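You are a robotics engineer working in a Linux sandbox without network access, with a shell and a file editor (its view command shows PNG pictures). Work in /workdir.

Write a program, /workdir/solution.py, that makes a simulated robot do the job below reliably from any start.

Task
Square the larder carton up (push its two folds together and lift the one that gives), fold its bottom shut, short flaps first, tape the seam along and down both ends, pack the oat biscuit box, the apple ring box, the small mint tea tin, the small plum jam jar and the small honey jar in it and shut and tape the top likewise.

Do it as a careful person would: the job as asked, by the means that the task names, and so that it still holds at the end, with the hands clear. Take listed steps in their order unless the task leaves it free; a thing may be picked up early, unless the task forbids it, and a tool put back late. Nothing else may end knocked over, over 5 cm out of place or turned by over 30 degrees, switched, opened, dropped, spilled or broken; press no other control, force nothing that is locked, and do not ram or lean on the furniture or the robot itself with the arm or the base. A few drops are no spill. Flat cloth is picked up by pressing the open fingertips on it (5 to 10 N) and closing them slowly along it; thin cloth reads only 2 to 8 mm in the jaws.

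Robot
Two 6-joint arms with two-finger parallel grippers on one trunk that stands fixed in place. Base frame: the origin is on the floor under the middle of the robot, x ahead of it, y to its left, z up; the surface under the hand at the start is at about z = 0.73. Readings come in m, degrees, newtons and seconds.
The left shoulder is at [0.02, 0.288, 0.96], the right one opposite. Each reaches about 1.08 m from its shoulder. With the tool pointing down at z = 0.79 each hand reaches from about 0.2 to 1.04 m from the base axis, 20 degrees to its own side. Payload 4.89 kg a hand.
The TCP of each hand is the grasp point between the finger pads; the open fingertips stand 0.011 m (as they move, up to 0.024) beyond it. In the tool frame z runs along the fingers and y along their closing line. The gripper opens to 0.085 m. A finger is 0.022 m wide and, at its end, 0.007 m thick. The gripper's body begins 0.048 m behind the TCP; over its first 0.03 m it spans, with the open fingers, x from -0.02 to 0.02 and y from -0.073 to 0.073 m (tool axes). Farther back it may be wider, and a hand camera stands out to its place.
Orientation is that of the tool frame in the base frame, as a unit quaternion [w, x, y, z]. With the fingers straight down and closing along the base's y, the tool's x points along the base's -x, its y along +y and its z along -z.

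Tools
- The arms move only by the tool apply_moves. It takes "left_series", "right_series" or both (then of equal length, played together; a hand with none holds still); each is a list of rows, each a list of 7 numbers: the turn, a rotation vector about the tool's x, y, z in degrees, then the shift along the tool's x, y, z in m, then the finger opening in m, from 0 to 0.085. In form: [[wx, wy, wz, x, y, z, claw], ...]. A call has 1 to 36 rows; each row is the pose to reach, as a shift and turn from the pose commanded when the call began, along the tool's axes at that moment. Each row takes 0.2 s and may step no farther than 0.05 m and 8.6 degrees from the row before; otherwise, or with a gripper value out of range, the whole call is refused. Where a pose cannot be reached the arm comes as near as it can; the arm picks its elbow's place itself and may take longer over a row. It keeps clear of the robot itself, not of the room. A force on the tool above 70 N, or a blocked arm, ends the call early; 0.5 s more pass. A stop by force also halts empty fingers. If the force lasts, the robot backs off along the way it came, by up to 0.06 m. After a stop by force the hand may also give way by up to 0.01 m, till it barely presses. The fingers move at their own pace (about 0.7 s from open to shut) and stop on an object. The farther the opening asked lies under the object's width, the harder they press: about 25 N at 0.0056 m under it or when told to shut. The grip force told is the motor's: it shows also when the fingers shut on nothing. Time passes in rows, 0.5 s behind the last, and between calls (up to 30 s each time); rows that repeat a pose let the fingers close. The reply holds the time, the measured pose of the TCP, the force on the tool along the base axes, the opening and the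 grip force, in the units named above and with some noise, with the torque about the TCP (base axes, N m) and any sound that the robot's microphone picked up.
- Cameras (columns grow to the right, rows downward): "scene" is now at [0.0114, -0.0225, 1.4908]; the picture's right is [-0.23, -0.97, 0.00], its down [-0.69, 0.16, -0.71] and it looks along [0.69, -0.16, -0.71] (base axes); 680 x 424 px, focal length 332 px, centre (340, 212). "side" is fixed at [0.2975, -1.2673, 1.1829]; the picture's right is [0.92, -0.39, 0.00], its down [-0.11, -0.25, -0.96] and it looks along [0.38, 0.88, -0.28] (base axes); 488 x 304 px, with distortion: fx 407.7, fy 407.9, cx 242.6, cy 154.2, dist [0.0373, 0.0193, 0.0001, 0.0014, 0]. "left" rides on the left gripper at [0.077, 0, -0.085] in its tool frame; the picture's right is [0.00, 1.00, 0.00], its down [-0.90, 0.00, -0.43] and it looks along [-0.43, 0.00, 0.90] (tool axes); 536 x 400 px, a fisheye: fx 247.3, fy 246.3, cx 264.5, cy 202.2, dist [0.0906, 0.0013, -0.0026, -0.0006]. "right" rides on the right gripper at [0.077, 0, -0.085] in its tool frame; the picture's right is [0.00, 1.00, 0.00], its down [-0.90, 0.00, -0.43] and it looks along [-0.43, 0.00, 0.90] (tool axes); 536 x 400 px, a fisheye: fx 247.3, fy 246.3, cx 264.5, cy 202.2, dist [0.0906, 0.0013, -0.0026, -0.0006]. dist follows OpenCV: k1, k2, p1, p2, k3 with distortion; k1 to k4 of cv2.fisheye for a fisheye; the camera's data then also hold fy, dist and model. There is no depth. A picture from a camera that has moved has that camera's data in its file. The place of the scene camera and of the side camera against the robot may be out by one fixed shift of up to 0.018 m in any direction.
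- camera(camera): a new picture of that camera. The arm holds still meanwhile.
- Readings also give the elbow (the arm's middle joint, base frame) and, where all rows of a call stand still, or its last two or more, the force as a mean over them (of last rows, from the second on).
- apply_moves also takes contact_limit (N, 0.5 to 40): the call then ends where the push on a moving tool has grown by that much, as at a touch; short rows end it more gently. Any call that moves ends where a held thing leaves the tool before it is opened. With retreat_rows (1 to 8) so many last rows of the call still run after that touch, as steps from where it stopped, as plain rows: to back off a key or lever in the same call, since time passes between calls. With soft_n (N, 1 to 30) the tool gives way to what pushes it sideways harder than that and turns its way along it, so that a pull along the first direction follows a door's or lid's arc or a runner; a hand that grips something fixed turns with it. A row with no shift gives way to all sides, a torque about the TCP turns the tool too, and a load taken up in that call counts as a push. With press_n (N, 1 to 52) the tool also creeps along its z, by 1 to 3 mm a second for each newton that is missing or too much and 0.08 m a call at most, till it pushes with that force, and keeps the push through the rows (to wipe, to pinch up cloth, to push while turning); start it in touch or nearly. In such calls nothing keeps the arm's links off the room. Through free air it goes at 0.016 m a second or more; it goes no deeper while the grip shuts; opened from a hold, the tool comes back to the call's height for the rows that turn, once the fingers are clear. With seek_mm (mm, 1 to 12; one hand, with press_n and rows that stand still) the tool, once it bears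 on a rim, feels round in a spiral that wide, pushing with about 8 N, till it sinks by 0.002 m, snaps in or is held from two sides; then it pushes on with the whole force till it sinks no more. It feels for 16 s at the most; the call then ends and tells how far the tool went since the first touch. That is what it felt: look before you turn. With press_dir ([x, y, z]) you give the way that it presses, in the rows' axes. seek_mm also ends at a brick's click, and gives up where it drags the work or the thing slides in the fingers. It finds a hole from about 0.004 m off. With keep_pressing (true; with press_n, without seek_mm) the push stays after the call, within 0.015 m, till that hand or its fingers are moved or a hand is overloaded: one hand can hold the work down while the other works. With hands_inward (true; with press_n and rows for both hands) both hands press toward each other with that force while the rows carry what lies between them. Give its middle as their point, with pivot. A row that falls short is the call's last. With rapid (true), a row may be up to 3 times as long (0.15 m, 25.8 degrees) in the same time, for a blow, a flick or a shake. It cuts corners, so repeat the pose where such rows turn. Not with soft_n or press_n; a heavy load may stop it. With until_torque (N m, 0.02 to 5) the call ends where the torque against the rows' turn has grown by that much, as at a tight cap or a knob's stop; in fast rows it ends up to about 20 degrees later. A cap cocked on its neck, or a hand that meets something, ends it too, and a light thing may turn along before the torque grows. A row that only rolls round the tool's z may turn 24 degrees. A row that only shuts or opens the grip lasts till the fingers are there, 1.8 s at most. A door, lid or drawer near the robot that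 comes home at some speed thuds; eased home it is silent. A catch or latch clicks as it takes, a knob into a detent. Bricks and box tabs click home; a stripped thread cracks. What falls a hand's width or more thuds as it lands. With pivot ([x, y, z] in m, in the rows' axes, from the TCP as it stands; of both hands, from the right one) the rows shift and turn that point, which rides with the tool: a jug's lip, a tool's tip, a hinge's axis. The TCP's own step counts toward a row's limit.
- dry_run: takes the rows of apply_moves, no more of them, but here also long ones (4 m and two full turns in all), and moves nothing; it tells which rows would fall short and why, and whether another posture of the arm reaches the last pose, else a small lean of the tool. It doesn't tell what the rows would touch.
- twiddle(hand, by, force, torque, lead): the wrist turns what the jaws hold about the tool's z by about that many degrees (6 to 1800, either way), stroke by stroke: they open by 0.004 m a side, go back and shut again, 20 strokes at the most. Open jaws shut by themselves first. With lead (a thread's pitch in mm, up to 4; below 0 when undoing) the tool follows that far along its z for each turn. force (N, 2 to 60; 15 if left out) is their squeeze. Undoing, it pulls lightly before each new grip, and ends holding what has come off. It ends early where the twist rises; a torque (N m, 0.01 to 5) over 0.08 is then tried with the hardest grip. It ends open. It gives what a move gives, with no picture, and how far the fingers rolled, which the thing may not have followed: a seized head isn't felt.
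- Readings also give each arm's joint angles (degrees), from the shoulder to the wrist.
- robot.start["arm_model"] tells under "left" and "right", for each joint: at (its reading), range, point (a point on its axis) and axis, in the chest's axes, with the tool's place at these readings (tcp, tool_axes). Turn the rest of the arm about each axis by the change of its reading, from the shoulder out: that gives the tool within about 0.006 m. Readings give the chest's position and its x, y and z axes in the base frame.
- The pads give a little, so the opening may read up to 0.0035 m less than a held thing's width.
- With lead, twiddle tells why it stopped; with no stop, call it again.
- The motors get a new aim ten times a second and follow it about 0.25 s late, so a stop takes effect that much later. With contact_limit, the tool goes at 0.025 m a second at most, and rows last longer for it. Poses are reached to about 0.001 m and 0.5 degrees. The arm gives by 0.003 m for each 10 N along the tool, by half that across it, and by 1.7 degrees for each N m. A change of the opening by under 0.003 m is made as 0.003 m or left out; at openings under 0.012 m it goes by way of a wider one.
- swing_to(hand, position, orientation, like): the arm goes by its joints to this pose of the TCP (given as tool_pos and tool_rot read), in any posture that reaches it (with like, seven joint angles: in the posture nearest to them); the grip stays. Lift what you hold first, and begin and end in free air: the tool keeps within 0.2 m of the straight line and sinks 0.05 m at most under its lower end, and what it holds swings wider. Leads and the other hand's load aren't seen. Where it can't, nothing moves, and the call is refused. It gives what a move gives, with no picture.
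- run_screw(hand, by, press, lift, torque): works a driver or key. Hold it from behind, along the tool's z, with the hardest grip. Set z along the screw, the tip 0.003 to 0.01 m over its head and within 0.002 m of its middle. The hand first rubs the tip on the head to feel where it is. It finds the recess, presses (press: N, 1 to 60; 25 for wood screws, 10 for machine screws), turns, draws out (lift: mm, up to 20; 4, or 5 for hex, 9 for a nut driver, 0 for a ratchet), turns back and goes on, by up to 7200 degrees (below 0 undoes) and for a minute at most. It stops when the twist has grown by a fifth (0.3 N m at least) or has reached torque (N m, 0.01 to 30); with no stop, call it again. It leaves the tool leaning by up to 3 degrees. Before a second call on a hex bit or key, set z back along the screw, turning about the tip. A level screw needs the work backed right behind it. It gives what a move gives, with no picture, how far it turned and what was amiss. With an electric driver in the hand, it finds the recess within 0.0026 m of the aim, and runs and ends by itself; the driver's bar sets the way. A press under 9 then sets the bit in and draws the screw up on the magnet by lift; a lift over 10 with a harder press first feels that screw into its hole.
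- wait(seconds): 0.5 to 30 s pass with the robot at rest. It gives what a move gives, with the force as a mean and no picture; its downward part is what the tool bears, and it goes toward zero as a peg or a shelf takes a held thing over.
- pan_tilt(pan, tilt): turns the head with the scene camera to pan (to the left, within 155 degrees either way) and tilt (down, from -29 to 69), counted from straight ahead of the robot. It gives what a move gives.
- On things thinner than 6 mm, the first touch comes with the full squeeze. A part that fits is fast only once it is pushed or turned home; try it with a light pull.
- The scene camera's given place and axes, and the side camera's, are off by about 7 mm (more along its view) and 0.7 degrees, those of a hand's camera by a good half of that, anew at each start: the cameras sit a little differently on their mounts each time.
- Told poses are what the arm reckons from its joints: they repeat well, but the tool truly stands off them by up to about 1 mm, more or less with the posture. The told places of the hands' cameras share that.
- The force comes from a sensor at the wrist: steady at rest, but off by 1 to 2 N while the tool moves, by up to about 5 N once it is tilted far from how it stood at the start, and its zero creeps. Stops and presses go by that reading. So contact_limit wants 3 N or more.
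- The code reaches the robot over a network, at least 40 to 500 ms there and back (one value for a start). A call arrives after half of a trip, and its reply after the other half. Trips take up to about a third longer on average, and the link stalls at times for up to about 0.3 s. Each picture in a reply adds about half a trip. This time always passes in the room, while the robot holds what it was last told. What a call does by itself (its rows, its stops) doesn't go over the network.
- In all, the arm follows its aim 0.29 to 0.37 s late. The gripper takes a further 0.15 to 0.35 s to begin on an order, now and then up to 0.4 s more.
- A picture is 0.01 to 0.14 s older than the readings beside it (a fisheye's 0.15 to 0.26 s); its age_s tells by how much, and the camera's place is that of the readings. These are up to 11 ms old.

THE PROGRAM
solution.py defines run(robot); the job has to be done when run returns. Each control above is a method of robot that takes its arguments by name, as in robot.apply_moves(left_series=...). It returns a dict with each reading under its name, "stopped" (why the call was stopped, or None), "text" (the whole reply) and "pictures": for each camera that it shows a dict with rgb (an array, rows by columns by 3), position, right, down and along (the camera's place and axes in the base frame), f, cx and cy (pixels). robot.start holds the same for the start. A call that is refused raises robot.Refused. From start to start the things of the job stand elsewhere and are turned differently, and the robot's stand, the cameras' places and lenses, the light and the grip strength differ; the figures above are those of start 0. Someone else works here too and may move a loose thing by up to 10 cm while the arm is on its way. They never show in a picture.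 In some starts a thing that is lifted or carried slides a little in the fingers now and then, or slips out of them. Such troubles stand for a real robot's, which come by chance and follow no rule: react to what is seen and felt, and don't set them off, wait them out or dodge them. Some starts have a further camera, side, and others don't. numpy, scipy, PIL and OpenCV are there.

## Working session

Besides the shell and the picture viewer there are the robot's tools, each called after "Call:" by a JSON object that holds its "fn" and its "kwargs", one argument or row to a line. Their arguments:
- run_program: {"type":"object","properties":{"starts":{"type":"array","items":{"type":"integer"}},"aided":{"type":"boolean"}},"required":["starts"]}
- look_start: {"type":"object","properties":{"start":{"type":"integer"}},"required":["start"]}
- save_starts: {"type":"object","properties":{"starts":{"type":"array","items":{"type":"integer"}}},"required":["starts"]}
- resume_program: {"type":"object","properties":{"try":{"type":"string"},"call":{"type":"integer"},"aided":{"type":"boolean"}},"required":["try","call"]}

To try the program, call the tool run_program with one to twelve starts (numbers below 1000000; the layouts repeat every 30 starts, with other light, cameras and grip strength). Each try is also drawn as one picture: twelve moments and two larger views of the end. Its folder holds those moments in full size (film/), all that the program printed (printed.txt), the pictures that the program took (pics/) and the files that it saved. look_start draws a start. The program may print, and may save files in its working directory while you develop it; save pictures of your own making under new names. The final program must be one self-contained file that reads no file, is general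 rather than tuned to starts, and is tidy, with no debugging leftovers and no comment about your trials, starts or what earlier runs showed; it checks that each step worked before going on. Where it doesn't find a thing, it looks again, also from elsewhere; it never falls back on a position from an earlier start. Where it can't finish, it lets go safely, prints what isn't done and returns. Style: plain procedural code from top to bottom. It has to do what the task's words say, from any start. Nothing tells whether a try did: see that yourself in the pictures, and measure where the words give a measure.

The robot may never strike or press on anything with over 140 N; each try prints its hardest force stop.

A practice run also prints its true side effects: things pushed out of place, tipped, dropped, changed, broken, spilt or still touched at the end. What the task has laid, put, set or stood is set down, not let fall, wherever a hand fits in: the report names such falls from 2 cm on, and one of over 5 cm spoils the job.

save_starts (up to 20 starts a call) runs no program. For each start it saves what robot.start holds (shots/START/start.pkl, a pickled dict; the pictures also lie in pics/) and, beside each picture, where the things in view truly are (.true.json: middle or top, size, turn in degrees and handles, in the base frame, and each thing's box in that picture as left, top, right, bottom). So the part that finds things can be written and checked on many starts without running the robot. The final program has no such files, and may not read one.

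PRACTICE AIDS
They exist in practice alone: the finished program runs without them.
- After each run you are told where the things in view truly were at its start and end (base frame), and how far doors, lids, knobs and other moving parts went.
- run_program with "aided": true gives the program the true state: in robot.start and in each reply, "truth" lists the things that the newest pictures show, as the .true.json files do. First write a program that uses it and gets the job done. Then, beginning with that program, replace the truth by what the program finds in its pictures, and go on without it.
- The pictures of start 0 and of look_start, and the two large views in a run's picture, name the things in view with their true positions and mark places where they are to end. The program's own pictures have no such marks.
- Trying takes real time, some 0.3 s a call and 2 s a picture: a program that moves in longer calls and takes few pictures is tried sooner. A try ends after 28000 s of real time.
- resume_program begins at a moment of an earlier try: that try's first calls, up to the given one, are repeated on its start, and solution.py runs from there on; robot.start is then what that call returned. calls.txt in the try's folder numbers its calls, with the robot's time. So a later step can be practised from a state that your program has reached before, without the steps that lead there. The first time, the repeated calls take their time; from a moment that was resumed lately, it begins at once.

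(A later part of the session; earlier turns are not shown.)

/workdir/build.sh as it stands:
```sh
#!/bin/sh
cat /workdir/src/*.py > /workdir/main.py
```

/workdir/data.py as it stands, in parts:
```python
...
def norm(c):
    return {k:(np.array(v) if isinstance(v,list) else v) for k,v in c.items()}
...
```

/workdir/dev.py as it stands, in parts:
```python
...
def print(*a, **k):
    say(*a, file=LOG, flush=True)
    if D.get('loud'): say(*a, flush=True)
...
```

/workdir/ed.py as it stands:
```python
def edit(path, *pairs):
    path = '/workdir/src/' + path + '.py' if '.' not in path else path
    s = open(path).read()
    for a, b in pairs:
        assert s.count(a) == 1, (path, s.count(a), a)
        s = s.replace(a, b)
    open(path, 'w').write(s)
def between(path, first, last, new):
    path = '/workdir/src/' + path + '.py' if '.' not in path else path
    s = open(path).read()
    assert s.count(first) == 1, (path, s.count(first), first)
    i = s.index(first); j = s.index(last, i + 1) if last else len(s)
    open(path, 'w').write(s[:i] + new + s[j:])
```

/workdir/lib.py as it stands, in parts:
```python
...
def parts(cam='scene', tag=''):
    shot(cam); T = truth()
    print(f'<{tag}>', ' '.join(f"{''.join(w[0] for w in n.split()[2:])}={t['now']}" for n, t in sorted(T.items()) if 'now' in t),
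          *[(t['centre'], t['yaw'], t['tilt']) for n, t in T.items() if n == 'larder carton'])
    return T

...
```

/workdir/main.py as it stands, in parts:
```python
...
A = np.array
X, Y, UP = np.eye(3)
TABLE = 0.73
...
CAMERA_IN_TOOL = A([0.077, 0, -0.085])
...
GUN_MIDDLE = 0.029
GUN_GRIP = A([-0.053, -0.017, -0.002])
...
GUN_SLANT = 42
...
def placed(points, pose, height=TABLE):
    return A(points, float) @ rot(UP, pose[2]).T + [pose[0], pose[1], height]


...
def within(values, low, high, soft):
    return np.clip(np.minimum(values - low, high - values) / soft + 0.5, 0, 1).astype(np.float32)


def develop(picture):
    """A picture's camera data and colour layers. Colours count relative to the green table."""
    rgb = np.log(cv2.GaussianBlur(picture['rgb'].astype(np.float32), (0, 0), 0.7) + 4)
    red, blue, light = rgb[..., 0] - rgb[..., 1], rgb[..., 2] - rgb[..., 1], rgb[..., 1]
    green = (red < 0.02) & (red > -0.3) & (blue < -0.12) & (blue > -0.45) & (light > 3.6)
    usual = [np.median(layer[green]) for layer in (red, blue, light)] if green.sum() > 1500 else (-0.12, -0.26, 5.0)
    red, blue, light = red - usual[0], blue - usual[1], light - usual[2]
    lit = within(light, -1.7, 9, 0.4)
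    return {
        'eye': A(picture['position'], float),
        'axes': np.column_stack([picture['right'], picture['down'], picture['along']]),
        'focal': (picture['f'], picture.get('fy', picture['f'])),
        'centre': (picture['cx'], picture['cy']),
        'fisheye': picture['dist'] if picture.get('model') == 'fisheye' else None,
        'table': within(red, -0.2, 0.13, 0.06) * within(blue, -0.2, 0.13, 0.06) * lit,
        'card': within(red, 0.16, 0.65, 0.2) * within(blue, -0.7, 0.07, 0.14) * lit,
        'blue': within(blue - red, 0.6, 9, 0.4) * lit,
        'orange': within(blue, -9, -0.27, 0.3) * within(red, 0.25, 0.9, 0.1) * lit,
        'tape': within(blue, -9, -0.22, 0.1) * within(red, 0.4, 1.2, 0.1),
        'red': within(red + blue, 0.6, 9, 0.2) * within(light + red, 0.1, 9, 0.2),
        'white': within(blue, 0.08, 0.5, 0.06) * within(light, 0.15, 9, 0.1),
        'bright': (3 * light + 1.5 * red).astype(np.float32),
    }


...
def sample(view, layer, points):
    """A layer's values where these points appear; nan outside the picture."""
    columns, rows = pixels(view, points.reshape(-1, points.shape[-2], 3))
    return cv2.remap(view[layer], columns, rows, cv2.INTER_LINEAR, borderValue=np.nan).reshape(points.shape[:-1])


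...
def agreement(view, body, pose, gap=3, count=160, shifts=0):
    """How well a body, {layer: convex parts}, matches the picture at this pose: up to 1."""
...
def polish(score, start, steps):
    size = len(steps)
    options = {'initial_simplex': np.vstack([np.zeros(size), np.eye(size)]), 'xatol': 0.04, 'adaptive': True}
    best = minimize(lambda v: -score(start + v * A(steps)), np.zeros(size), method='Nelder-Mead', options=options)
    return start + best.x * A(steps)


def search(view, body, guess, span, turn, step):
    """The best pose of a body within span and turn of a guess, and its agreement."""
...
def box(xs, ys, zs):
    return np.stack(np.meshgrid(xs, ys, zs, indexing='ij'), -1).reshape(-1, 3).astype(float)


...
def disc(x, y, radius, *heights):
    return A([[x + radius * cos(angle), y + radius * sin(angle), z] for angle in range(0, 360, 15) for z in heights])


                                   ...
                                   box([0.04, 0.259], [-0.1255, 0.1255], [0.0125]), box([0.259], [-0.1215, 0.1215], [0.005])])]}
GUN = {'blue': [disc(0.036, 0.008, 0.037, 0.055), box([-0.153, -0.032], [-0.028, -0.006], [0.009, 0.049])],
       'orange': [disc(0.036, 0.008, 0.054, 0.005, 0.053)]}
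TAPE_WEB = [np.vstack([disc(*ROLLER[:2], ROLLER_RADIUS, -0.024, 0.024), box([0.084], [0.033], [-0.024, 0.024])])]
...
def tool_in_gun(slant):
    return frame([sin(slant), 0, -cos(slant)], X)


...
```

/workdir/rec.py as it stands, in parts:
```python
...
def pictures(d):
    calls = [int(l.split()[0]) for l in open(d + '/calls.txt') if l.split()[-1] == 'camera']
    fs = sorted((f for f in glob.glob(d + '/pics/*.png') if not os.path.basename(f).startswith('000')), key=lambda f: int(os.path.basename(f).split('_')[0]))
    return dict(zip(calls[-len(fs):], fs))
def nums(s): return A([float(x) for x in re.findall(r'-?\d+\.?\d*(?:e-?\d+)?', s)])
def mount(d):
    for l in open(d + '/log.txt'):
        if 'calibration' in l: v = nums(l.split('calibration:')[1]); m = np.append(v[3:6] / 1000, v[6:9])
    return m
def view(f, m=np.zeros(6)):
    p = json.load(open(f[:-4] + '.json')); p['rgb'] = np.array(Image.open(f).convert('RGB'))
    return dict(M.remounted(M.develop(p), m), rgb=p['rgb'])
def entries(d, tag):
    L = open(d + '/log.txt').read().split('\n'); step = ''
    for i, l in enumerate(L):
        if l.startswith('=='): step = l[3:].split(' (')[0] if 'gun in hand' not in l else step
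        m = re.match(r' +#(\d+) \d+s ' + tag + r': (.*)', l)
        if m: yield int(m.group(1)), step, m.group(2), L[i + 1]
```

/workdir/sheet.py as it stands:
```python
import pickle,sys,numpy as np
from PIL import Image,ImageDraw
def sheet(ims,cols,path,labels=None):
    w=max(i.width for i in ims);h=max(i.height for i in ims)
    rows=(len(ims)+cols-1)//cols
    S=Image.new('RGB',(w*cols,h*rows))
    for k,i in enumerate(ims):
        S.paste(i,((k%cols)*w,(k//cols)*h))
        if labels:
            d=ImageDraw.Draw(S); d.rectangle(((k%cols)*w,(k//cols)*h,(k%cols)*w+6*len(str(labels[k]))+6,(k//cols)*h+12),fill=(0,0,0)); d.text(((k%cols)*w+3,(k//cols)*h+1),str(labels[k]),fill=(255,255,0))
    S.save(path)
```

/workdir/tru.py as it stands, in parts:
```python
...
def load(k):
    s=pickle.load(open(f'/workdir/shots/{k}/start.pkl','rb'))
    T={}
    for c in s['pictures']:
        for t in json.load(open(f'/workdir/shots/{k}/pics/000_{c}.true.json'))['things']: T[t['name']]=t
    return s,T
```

View /tmp/v.png

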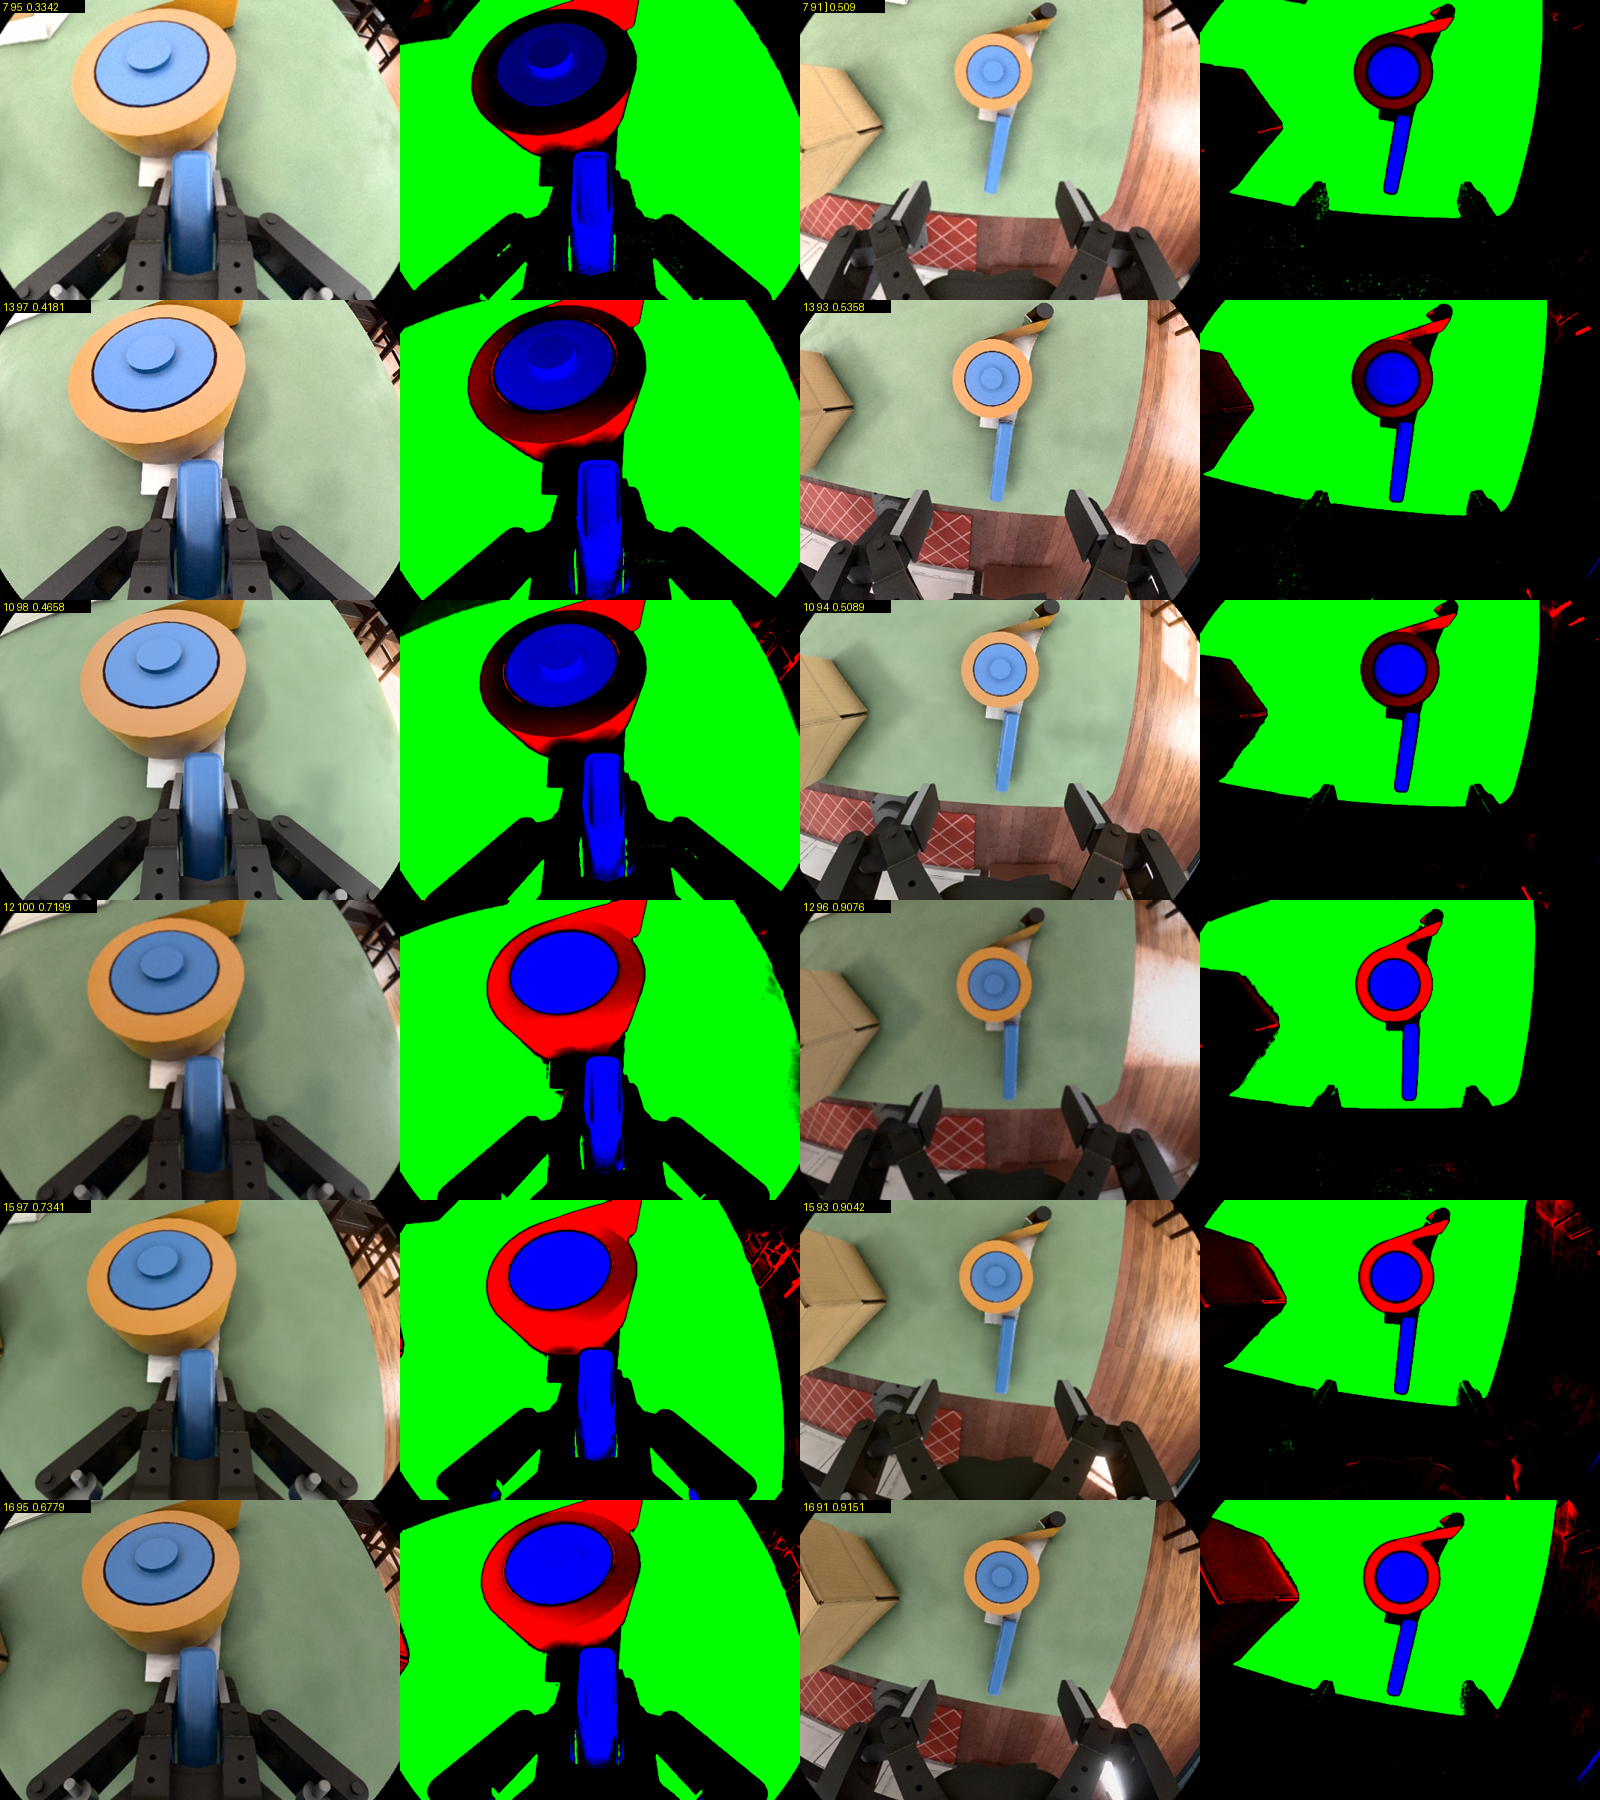

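```bash
cd /workdir && cat > g2.py <<'E'
import rec, glob, numpy as np, cv2, main as M
np.set_printoptions(precision=2, suppress=True, linewidth=200)
def raw(v):
    rgb = np.log(cv2.GaussianBlur(v['rgb'].astype(np.float32), (0, 0), 0.7) + 4)
    red, blue, light = rgb[..., 0] - rgb[..., 1], rgb[..., 2] - rgb[..., 1], rgb[..., 1]
    green = (red < 0.02) & (red > -0.3) & (blue < -0.12) & (blue > -0.45) & (light > 3.6)
    u = [np.median(l[green]) for l in (red, blue, light)]
    return dict(v, r=red-u[0], b=blue-u[1], l=light-u[2]), u, green.sum()
for d in sorted(glob.glob('runs/05[34]*')):
    P=rec.pictures(d); m=rec.mount(d)
    for n,step,t,_ in list(rec.entries(d,'gun'))[:1]:
        v,u,g=raw(rec.view(P[n],m)); pose=rec.nums(t)[:3]
        out=[]
        for pts in (M.disc(.036,.008,.028,.055), M.disc(.036,.008,.047,.053), M.box(np.linspace(-.14,-.05,10),[-.017],[.049])):
            p=M.placed(pts,pose)
            out.append(np.array([np.nanmedian(M.sample(v,k,p)) for k in 'rbl']))
        print(d[5:], np.array(u), 'disc',out[0],'roll',out[1],'handle',out[2], t[-8:])
E
python g2.py; cat > g3.py <<'E'
import rec, glob, numpy as np, cv2, main as M
from PIL import Image
from sheet import sheet
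ims=[];names=[]
for d in sorted(glob.glob('runs/05[34]*')):
    P=rec.pictures(d); m=rec.mount(d)
    for n,step,t,_ in list(rec.entries(d,'in hand'))[1:3]:
        ims.append(Image.open(glob.glob(f'{d}/o_{n:03d}_in_hand.png')[0]).resize((320,240))); names.append(f'{d[14:]} {n} {t[:32]}')
sheet(ims,5,'/tmp/v.png',names)
E
python g3.py
```

```text
053_start1 [-0.12 -0.26  5.26] disc [-0.25  0.58 -0.14] roll [ 0.47 -0.25 -0.08] handle [-0.34  0.61 -0.18]  0.3886 
053_start2 [-0.1  -0.3   4.91] disc [-0.31  0.64 -0.15] roll [ 0.54 -0.61 -0.01] handle [-0.39  0.66 -0.16]  0.9197 
053_start3 [-0.09 -0.31  5.  ] disc [-0.29  0.63 -0.13] roll [ 0.52 -0.51  0.  ] handle [-0.37  0.66 -0.2 ]  0.8431 
053_start4 [-0.14 -0.2   5.19] disc [-0.26  0.58 -0.15] roll [ 0.5  -0.37 -0.04] handle [-0.36  0.61 -0.21]  0.5813 
053_start5 [-0.14 -0.29  5.05] disc [-0.31  0.63 -0.16] roll [ 0.55 -0.65 -0.02] handle [-0.41  0.65 -0.18]  0.8918 
053_start6 [-0.15 -0.25  5.13] disc [-0.24  0.59 -0.09] roll [ 0.51 -0.47  0.  ] handle [-0.37  0.62 -0.18]  0.6821 
053_start8 [-0.11 -0.25  5.07] disc [-0.27  0.6  -0.13] roll [ 0.52 -0.49 -0.03] handle [-0.39  0.63 -0.15]  0.8018 
053_start9 [-0.14 -0.22  4.96] disc [-0.33  0.63 -0.14] roll [ 0.55 -0.54  0.01] handle [-0.41  0.64 -0.19]  0.9179 
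054_start10 [-0.15 -0.21  5.24] disc [-0.22  0.56 -0.13] roll [ 0.45 -0.2  -0.07] handle [-0.34  0.6  -0.21]  0.5089 
054_start11 [-0.1  -0.25  5.09] disc [-0.28  0.62 -0.15] roll [ 0.53 -0.62 -0.01] handle [-0.38  0.65 -0.2 ]  0.8847 
054_start12 [-0.12 -0.25  4.91] disc [-0.3   0.63 -0.14] roll [ 0.54 -0.59 -0.  ] handle [-0.43  0.67 -0.21]  0.9076 
054_start13 [-0.11 -0.2   5.29] disc [-0.21  0.55 -0.14] roll [ 0.46 -0.24 -0.08] handle [-0.31  0.59 -0.22]  0.5358 
054_start14 [-0.15 -0.23  5.11] disc [-0.32  0.62 -0.15] roll [ 0.54 -0.6  -0.01] handle [-0.39  0.64 -0.19]  0.9212 
054_start15 [-0.16 -0.26  5.06] disc [-0.28  0.61 -0.11] roll [ 0.53 -0.48  0.02] handle [-0.43  0.65 -0.17]  0.9042 
054_start16 [-0.14 -0.24  5.01] disc [-0.27  0.61 -0.12] roll [ 0.53 -0.46  0.02] handle [-0.42  0.65 -0.17]  0.9151 
054_start7 [-0.12 -0.22  5.37] disc [-0.22  0.56 -0.16] roll [ 0.41 -0.22 -0.11] handle [-0.3   0.58 -0.18] ] 0.509 
```

View /tmp/v.png

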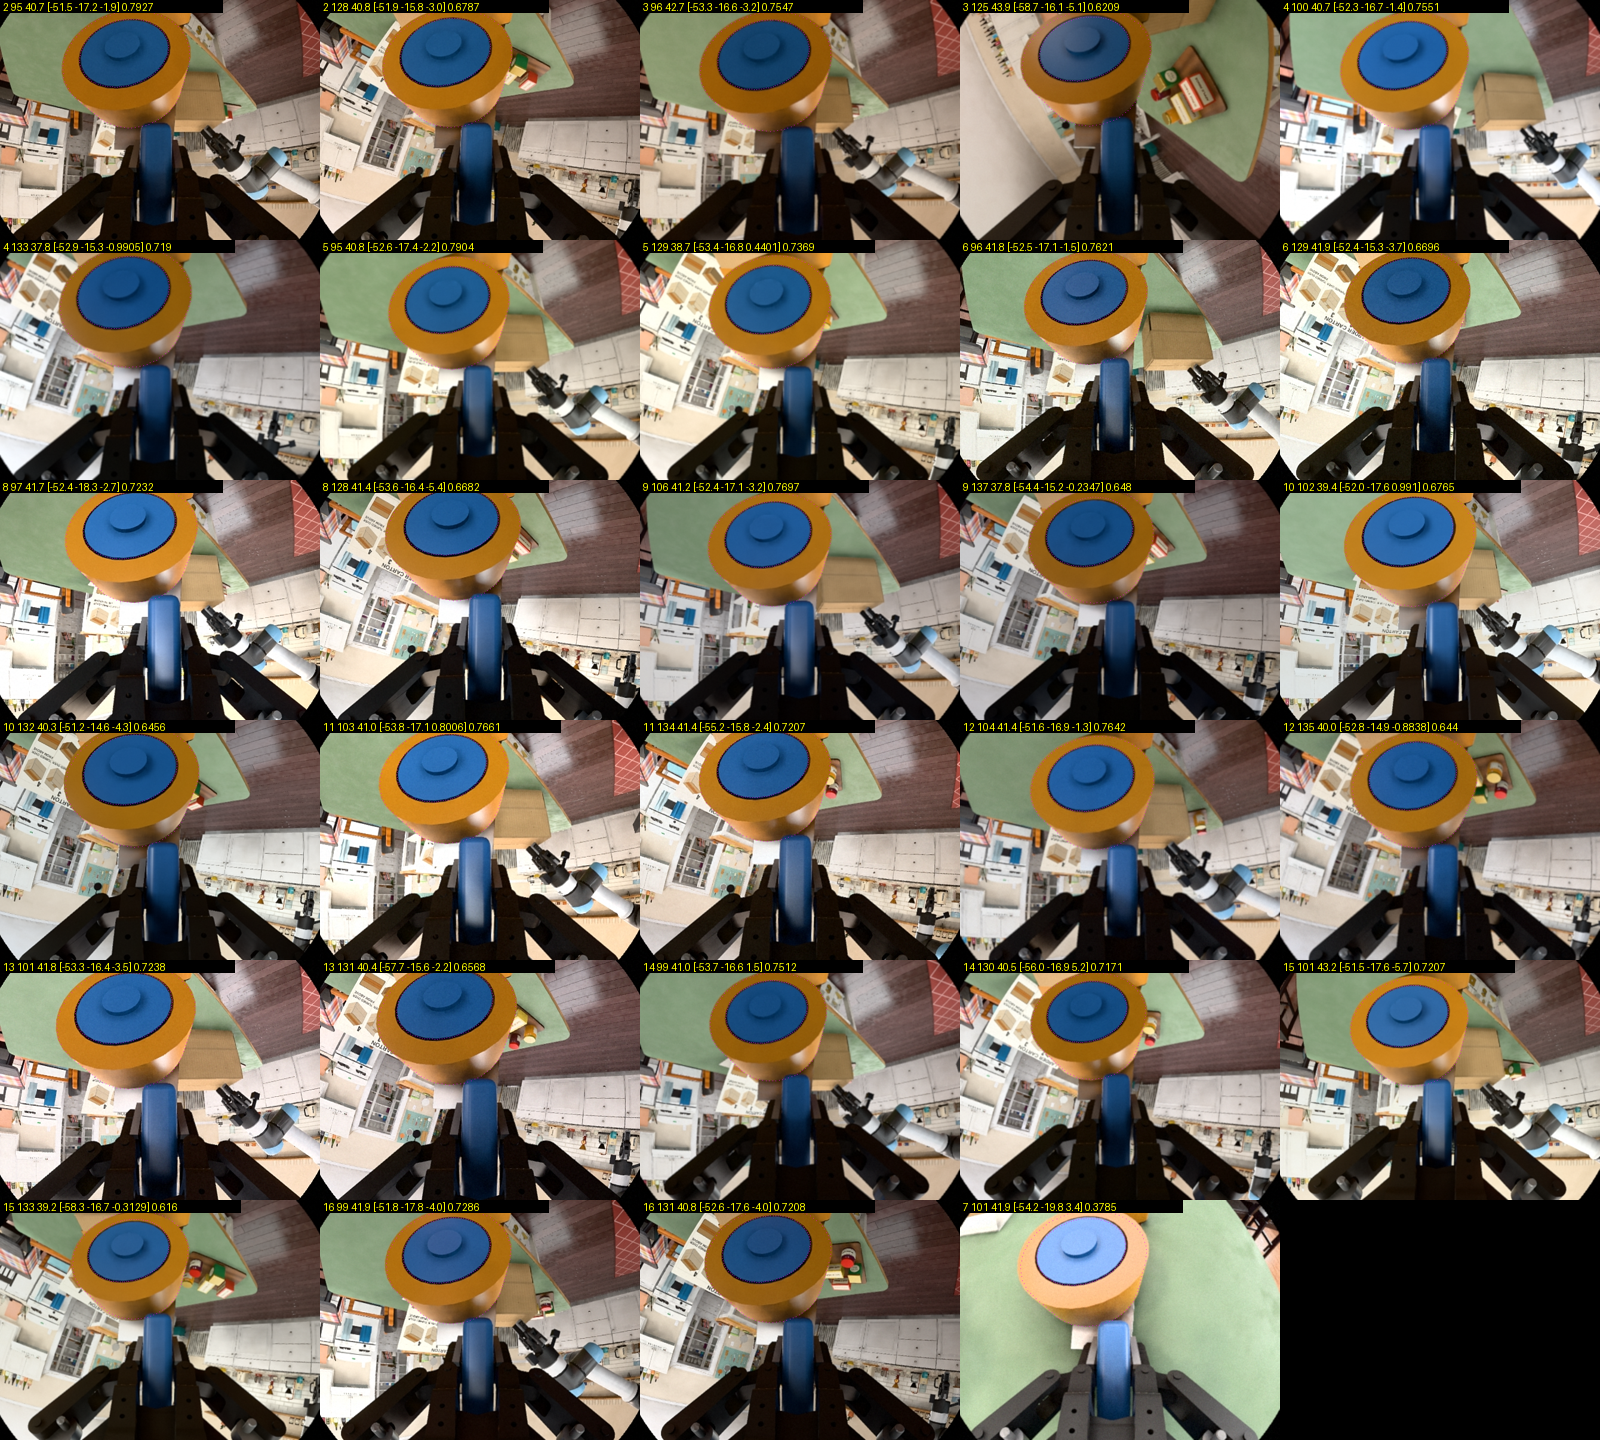

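```bash
cd /workdir && cat > g4.py <<'E'
import rec, glob, sys, numpy as np, cv2, main as M
from main import *
np.set_printoptions(precision=1, suppress=True, linewidth=200)
def raw(v):
    rgb = np.log(cv2.GaussianBlur(v['rgb'].astype(np.float32), (0, 0), 0.7) + 4)
    red, blue, light = rgb[..., 0] - rgb[..., 1], rgb[..., 2] - rgb[..., 1], rgb[..., 1]
    green = (red < 0.02) & (red > -0.3) & (blue < -0.12) & (blue > -0.45) & (light > 3.6)
    u = [np.median(l[green]) for l in (red, blue, light)] if green.sum() > 1500 else (-0.12, -0.26, 5.0)
    red, blue, light = red-u[0], blue-u[1], light-u[2]
    lit = within(light, -1.7, 9, 0.4)
    return dict(v, orange=np.clip(2*(red - blue), 0, 2.2).astype(np.float32)*lit, blue=within(blue - red, 0.42, 9, 0.3)*lit)
def fit_in(view, v0):
    # tool pose from uncalibrated camera
    cam = np.column_stack([[0,1,0],[-.904,0,-.427],[-.427,0,.904]]); cam = cam/np.linalg.norm(cam,axis=0)
    axes = v0['axes'] @ cam.T; position = v0['eye'] - axes @ CAMERA_IN_TOOL
    def roll(v):
        gun = axes @ tool_in_gun(v[0]).T
        return {layer: [position + (parts[0] - GUN_MIDDLE * UP - v[1:]) @ gun.T - TABLE * UP] for layer, parts in GUN.items()}
    fit = np.append(GUN_SLANT, GUN_GRIP)
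    for gap in (16, 6, 2):
        fit = polish(lambda v: agreement(view, roll(v), np.zeros(3), gap), fit, gap * A([0.2, 4e-4, 2e-4, 4e-4]))
    return fit*[1,1e3,1e3,1e3], agreement(view, roll(fit), np.zeros(3))
for d in sorted(glob.glob('runs/05[34]*')):
    P=rec.pictures(d); m=rec.mount(d); out=[]; 
    for n,step,t,_ in list(rec.entries(d,'in hand'))[:3]:
        v=rec.view(P[n],m); f,s=fit_in(raw(v), rec.view(P[n]))
        out.append(f'{f} {s:.2f}')
    for n,step,t,tr in list(rec.entries(d,'gun'))[:1]:
        v=raw(rec.view(P[n],m)); p0=rec.nums(t)[:3]
        p,s=search(v,GUN,p0+[.02,.02,10],.12,40,.006)
        out.append(f'gun {(p-p0)*[1e3,1e3,1]} {s:.2f}')
    print(d[9:], ' | '.join(out))
E
python g4.py
```

```text
start1 gun [-2.6 -1.1 -0.6] 0.91
start2 [ 41.5 -52.7 -18.1   4. ] 0.90 | [ 40.4 -52.9 -18.2   4.8] 0.85 | [ 40.3 -52.9 -16.8   3.3] 0.78 | gun [-0.4  0.1  0.1] 0.93
start3 [ 42.  -53.4 -17.7   2.5] 0.83 | [ 42.5 -54.4 -18.    3.1] 0.81 | [ 42.3 -60.  -17.7   2.2] 0.83 | gun [-1.7  0.9  0.1] 0.92
start4 [ 42.9 -52.3 -19.8   0.9] 0.78 | [ 41.7 -52.9 -20.2   3.2] 0.87 | [ 38.5 -53.3 -19.    4.1] 0.82 | gun [-2.9 -0.  -0.3] 0.92
start5 [ 41.2 -54.  -19.2   5. ] 0.90 | [ 39.9 -54.1 -19.2   6.1] 0.87 | [ 38.3 -53.9 -18.1   7.3] 0.82 | gun [-1.4  0.6  0.2] 0.93
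start6 [ 41.5 -52.2 -17.8   1.7] 0.86 | [ 41.5 -52.6 -17.6   2.2] 0.89 | [ 40.8 -52.9 -15.9   1. ] 0.84 | gun [-2.4  0.5  0.4] 0.94
start8 [ 41.1 -54.2 -18.7   1.1] 0.87 | [ 40.5 -54.9 -19.    2.1] 0.86 | [ 39.8 -56.1 -17.3   0.2] 0.85 | gun [-0.2  0.2 -0.2] 0.92
start9 [ 41.2 -53.8 -16.7   2.4] 0.87 | [ 40.2 -53.8 -16.9   3.2] 0.88 | [ 39.5 -54.2 -15.4   2.2] 0.84 | gun [-0.7  0.  -0. ] 0.93
start10 [ 40.1 -52.3 -14.6   1.2] 0.61 | [ 41.1 -52.4 -15.6   1.9] 0.81 | [ 40.7 -52.3 -13.7   0.4] 0.71 | gun [-2.5  0.2 -0.2] 0.92
start11 [ 41.3 -55.7 -19.1  -0. ] 0.88 | [ 41.3 -56.  -19.3   0.8] 0.87 | [ 40.3 -57.9 -18.4   0.1] 0.83 | gun [-0.4  0.2 -0. ] 0.93
start12 [ 41.7 -52.2 -16.5   3.3] 0.84 | [ 40.9 -52.7 -17.1   5.2] 0.87 | [ 40.8 -52.5 -14.8   2.3] 0.77 | gun [-0.3 -0.1 -0.1] 0.93
start13 [ 42.2 -51.9 -19.   -1.9] 0.75 | [ 41.7 -54.9 -18.8  -1.8] 0.85 | [ 41.4 -57.5 -17.9  -3.2] 0.79 | gun [-2.5  0.3  0.2] 0.92
start14 [ 40.8 -54.8 -17.3   2.8] 0.88 | [ 40.3 -56.1 -16.7   5.7] 0.78 | [ 39.7 -58.4 -16.7   8.9] 0.79 | gun [-0.3  0.2 -0. ] 0.94
start15 [ 40.7 -52.3 -16.6   3.6] 0.88 | [ 41.1 -52.5 -17.    3.9] 0.87 | [ 40.9 -56.7 -16.2   2.6] 0.81 | gun [-0.3 -0.1  0.1] 0.92
start16 [ 38.3 -53.2 -16.3   4.8] 0.71 | [ 40.5 -52.4 -17.    1.7] 0.87 | [ 40.3 -52.2 -16.5   0.4] 0.80 | gun [-0.1 -0.1 -0.1] 0.93
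start7 [ 40.4 -52.6 -19.4   0.3] 0.58 | [ 42.3 -52.9 -20.    0.3] 0.74 | gun [-2.9  0.2 -0. ] 0.91
```

```bash
cd /workdir && cat > g5.py <<'E'
exec(open('g4.py').read().split('for d in sorted')[0])
data=[]
cam = np.column_stack([[0,1,0],[-.904,0,-.427],[-.427,0,.904]]); cam = cam/np.linalg.norm(cam,axis=0)
for d in sorted(glob.glob('runs/05[34]*')):
    P=rec.pictures(d); m=rec.mount(d)
    E=list(rec.entries(d,'in hand')); G=list(rec.entries(d,'gun'))
    if not E: continue
    v=raw(rec.view(P[E[0][0]],m)); g=raw(rec.view(P[G[0][0]],m))
    p,s=search(g,GUN,rec.nums(G[0][2])[:3],.01,4,.004)
    data.append((d,v,g,p,rec.nums(G[0][3])[:4]))
def body(q): return {'blue':[disc(q[0],q[1],q[2],q[3])],'orange':[disc(q[0],q[1],q[4],q[5],q[6])]}
q0=A([.036,.008,.037,.055,.054,.005,.053])
for d,v,g,p,t in data:
    q=q0
    for gap in (8,4,2):
        q=polish(lambda q: agreement(v,body(q),p,gap)+agreement(g,body(q),p,gap/1.5),q,[gap*3e-4]*7)
    print(d[9:],q*1e3, round(agreement(v,body(q),p),2), (p[:2]-t[:2])*1e3, round(p[2]-t[3],1))
E
python g5.py
```

```text
start2 [36.9  7.7 36.7 50.5 54.8  8.4 52.7] 0.91 [-0.5 -0.6] 0.0
start3 [31.1 17.4 35.6 54.2 52.3  7.8 56.6] 0.91 [ -90140.1 -304544.4] -15.2
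start4 [36.   8.4 36.  53.  54.3 10.2 54. ] 0.86 [ -90342.5 -310619.8] -8.1
start5 [36.8  7.8 36.1 51.6 54.2 10.3 53.9] 0.92 [ -89176.6 -298634.3] 3.4
start6 [36.5  7.5 36.9 49.9 55.2 10.3 52. ] 0.88 [-0.2  0.8] 0.6
start8 [35.9  8.9 36.8 51.5 54.8  7.3 53.5] 0.9 [ -91177.  -307577.3] 6.8
start9 [36.6  7.9 36.7 50.4 55.3  7.5 52.5] 0.89 [-100245.3 -357555.4] 2.1
start10 [36.8  6.9 36.7 51.7 54.8  9.3 53.2] 0.84 [ 1.1 -0.4] 0.1
start11 [35.9  8.9 36.5 52.  54.6  9.1 53.4] 0.9 [-0.2  1.5] 1.1
start12 [36.4  7.6 36.5 51.  54.3  8.3 53.9] 0.9 [1. 1.] -0.7
start13 [35.7  9.  36.1 53.7 54.1  6.5 55.7] 0.84 [1.6 1.8] 0.3
start14 [36.7  8.  36.3 51.6 54.6 10.3 54.1] 0.9 [ -93146.9 -356714.7] -2.7
start15 [36.8  8.  37.  49.  55.3  8.  52. ] 0.91 [-1.6 -0.6] -0.9
start16 [36.5  7.6 37.  49.7 55.3  8.6 52.3] 0.89 [ -93174.9 -331535.5] 0.3
start7 [35.7  9.1 35.8 54.  54.1 14.2 55.5] 0.67 [0.1 1.3] 0.7
```

```bash
cd /workdir && python - <<'E'
from ed import *
edit('b_sight',
("'blue': within(blue - red, 0.6, 9, 0.4) * lit,", "'blue': within(blue - red, 0.42, 9, 0.3) * lit,"),
("'orange': within(blue, -9, -0.27, 0.3) * within(red, 0.25, 0.9, 0.1) * lit,", "'orange': np.clip(2 * (red - blue), 0, 2.2).astype(np.float32) * lit,"),
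("disc(0.036, 0.008, 0.037, 0.055)", "disc(0.036, 0.008, 0.0365, 0.0515)"),
("disc(0.036, 0.008, 0.054, 0.005, 0.053)", "disc(0.036, 0.008, 0.0545, 0.008, 0.0535)"))
E
./build.sh && python g4.py; cat > g6.py <<'E'
import glob, pickle, json, numpy as np, main as M, tru, rec
from main import *
for k in range(30):
    f=glob.glob(f'shots/{k}/pics/*scene.png')[0]; v=rec.view(f)
    T=json.load(open(f[:-4]+'.true.json')); T=T['things'] if isinstance(T,dict) else T
    g=[t for t in T if 'tape gun' in t['name']]
    r=[search(v, GUN, [0.8, y, 0], 0.3, 180, 0.012) for y in (-0.6, -0.1)]
    p,s=max(r,key=lambda x:x[1])
    print(k, round(float(s),2), round(float(min(x[1] for x in r)),2), np.round((p[:2]-g[0]['centre'][:2])*1e3) if g else p, round((p[2]-g[0]['yaw']+180)%360-180) if g else '', end=' | ')
E
time python g6.py
```

```text
start1 gun [-2.1 -1.2 -0.6] 0.92
start2 [ 42.  -52.5 -17.8   0.5] 0.91 | [ 40.8 -53.  -18.2   1.9] 0.86 | [ 39.6 -53.5 -16.9   2.5] 0.83 | gun [0.9 0.1 0.2] 0.94
start3 [ 41.4 -53.4 -17.5   0.6] 0.91 | [ 42.3 -54.8 -18.1   1.3] 0.82 | [ 42.5 -60.5 -17.8  -0.2] 0.86 | gun [-0.7  0.7  0.1] 0.93
start4 [ 42.3 -52.4 -19.5  -0.6] 0.86 | [ 42.2 -52.8 -20.3   0.1] 0.90 | [ 39.5 -53.3 -18.9   0.2] 0.84 | gun [-2.6 -0.1 -0.3] 0.93
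start5 [ 41.1 -53.7 -19.1   2.2] 0.92 | [ 40.  -54.2 -19.2   3.6] 0.89 | [ 38.5 -54.3 -18.2   5.2] 0.84 | gun [-0.6  0.6  0.2] 0.94
start6 [ 41.1 -51.9 -17.4  -0.5] 0.88 | [ 42.  -52.4 -17.3  -1.3] 0.92 | [ 40.4 -53.2 -15.9  -0.5] 0.88 | gun [-1.3  0.6  0.5] 0.95
start8 [ 41.5 -54.3 -18.3  -2.2] 0.90 | [ 41.1 -54.7 -18.9  -1.1] 0.88 | [ 39.9 -56.4 -17.2  -2. ] 0.84 | gun [ 0.8  0.4 -0.1] 0.93
start9 [ 41.  -53.5 -16.3  -0. ] 0.90 | [ 40.4 -53.9 -16.9   0.5] 0.90 | [ 39.7 -54.2 -15.2  -0.4] 0.87 | gun [0.5 0.  0. ] 0.94
start10 [ 41.1 -52.5 -15.1   0.1] 0.85 | [ 40.3 -53.3 -15.8   1.6] 0.82 | [ 39.8 -52.6 -13.9  -1.2] 0.82 | gun [-2.3  0.2 -0.2] 0.92
start11 [ 41.7 -55.5 -18.7  -3.4] 0.90 | [ 41.4 -56.2 -19.3  -1.6] 0.89 | [ 40.8 -58.4 -18.6  -2.3] 0.84 | gun [ 0.6  0.1 -0. ] 0.94
start12 [ 40.7 -52.5 -16.5   2.4] 0.90 | [ 40.8 -53.  -17.1   3.2] 0.89 | [ 39.4 -53.3 -15.1   2. ] 0.86 | gun [ 0.3 -0.1 -0.1] 0.94
start13 [ 41.7 -52.2 -18.8  -3.9] 0.84 | [ 41.5 -54.9 -18.8  -3.7] 0.87 | [ 40.7 -58.1 -18.1  -4.1] 0.84 | gun [-2.3  0.2  0.1] 0.93
start14 [ 41.7 -54.5 -16.9  -1.7] 0.90 | [ 39.3 -58.2 -17.3   6.5] 0.80 | [ 40.8 -58.2 -16.4   4.4] 0.83 | gun [ 0.8 -0.1 -0.1] 0.95
start15 [ 40.2 -52.1 -16.3   1.7] 0.91 | [ 41.3 -52.4 -16.9   0.9] 0.88 | [ 40.7 -56.8 -15.8   0.3] 0.85 | gun [0.8 0.1 0.2] 0.93
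start16 [ 41.1 -52.2 -16.6  -1.1] 0.90 | [ 40.5 -53.  -17.3  -0.3] 0.90 | [ 39.7 -52.7 -16.6  -0.8] 0.87 | gun [ 0.7 -0.1 -0.1] 0.94
start7 [ 41.4 -53.  -19.7  -0.9] 0.82 | [ 41.6 -53.1 -19.8  -1.4] 0.85 | gun [-2.4  0.2  0. ] 0.92
0 0.9 0.37 [ 0.74786478 -0.71773685  9.72562492]  | 1 0.9 0.2 [ 0.87907582 -0.54908959 -3.47839961]  | 2 0.87 0.47 [ 0.83727724 -0.57637951  6.61515949]  | 3 0.73 0.29 [  0.86592165  -0.53773905 -16.34941623]  | 4 0.91 0.28 [ 0.64978483 -0.60713001 -9.63962099]  | 5 0.86 0.41 [ 0.81740985 -0.62125274 -1.28602963]  | 6 0.91 0.3 [ 0.78863828 -0.55470119  0.28937713]  | 7 0.87 0.33 [ 0.94788639 -0.69688798 -6.94963678]  | 8 0.91 0.26 [ 0.80831001 -0.56428355  5.69144769]  | 9 0.9 0.24 [ 0.73439235 -0.53994174 -0.17637842]  | 10 0.63 0.44 [ 0.81133207 -0.63768684 -3.8682782 ]  | 11 0.85 0.26 [18.  3.] 2 | 12 0.87 0.41 [ 0.78090712 -0.70178832 -0.14071703]  | 13 0.83 0.33 [ 0.81516533 -0.59600913 -1.15325504]  | 14 0.88 0.31 [ 0.83694989 -0.71002089 -3.57585527]  | 15 0.86 0.45 [ 0.80849088 -0.58865477  1.8949578 ]  | 16 0.81 0.44 [ 0.78832817 -0.51739305  0.87047964]  | 17 0.87 0.45 [ 0.87972087 -0.56264977  0.01700757]  | 18 0.88 0.26 [ 0.76413692 -0.58964049  7.50697608]  | 19 0.89 0.45 [2. 4.] 0 | 20 0.82 0.3 [  0.86580137  -0.64107791 -21.55599649]  | 21 0.81 0.44 [  0.89968605  -0.49778872 -19.10259019]  | 22 0.87 0.42 [ 0.89956649 -0.62670341 -7.96114037]  | 23 0.93 0.33 [ 0.82739814 -0.48268663  5.69776533]  | 24 0.9 0.31 [ 0.81890105 -0.68381925  0.13551942]  | 25 0.91 0.45 [ 0.71319295 -0.6424974  -0.64940352]  | 26 0.5 0.42 [  0.95821043  -0.72407705 -12.08411775]  | 27 0.9 0.46 [ 0.81360354 -0.58887204 -1.56949104]  | 28 0.76 0.48 [ 1.04669793 -0.4523489  58.8429319 ]  | 29 0.87 0.31 [  0.83930749  -0.58748626 -14.66798409]  | 
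real	0m56.121s
user	0m59.810s
sys	0m2.820s
```

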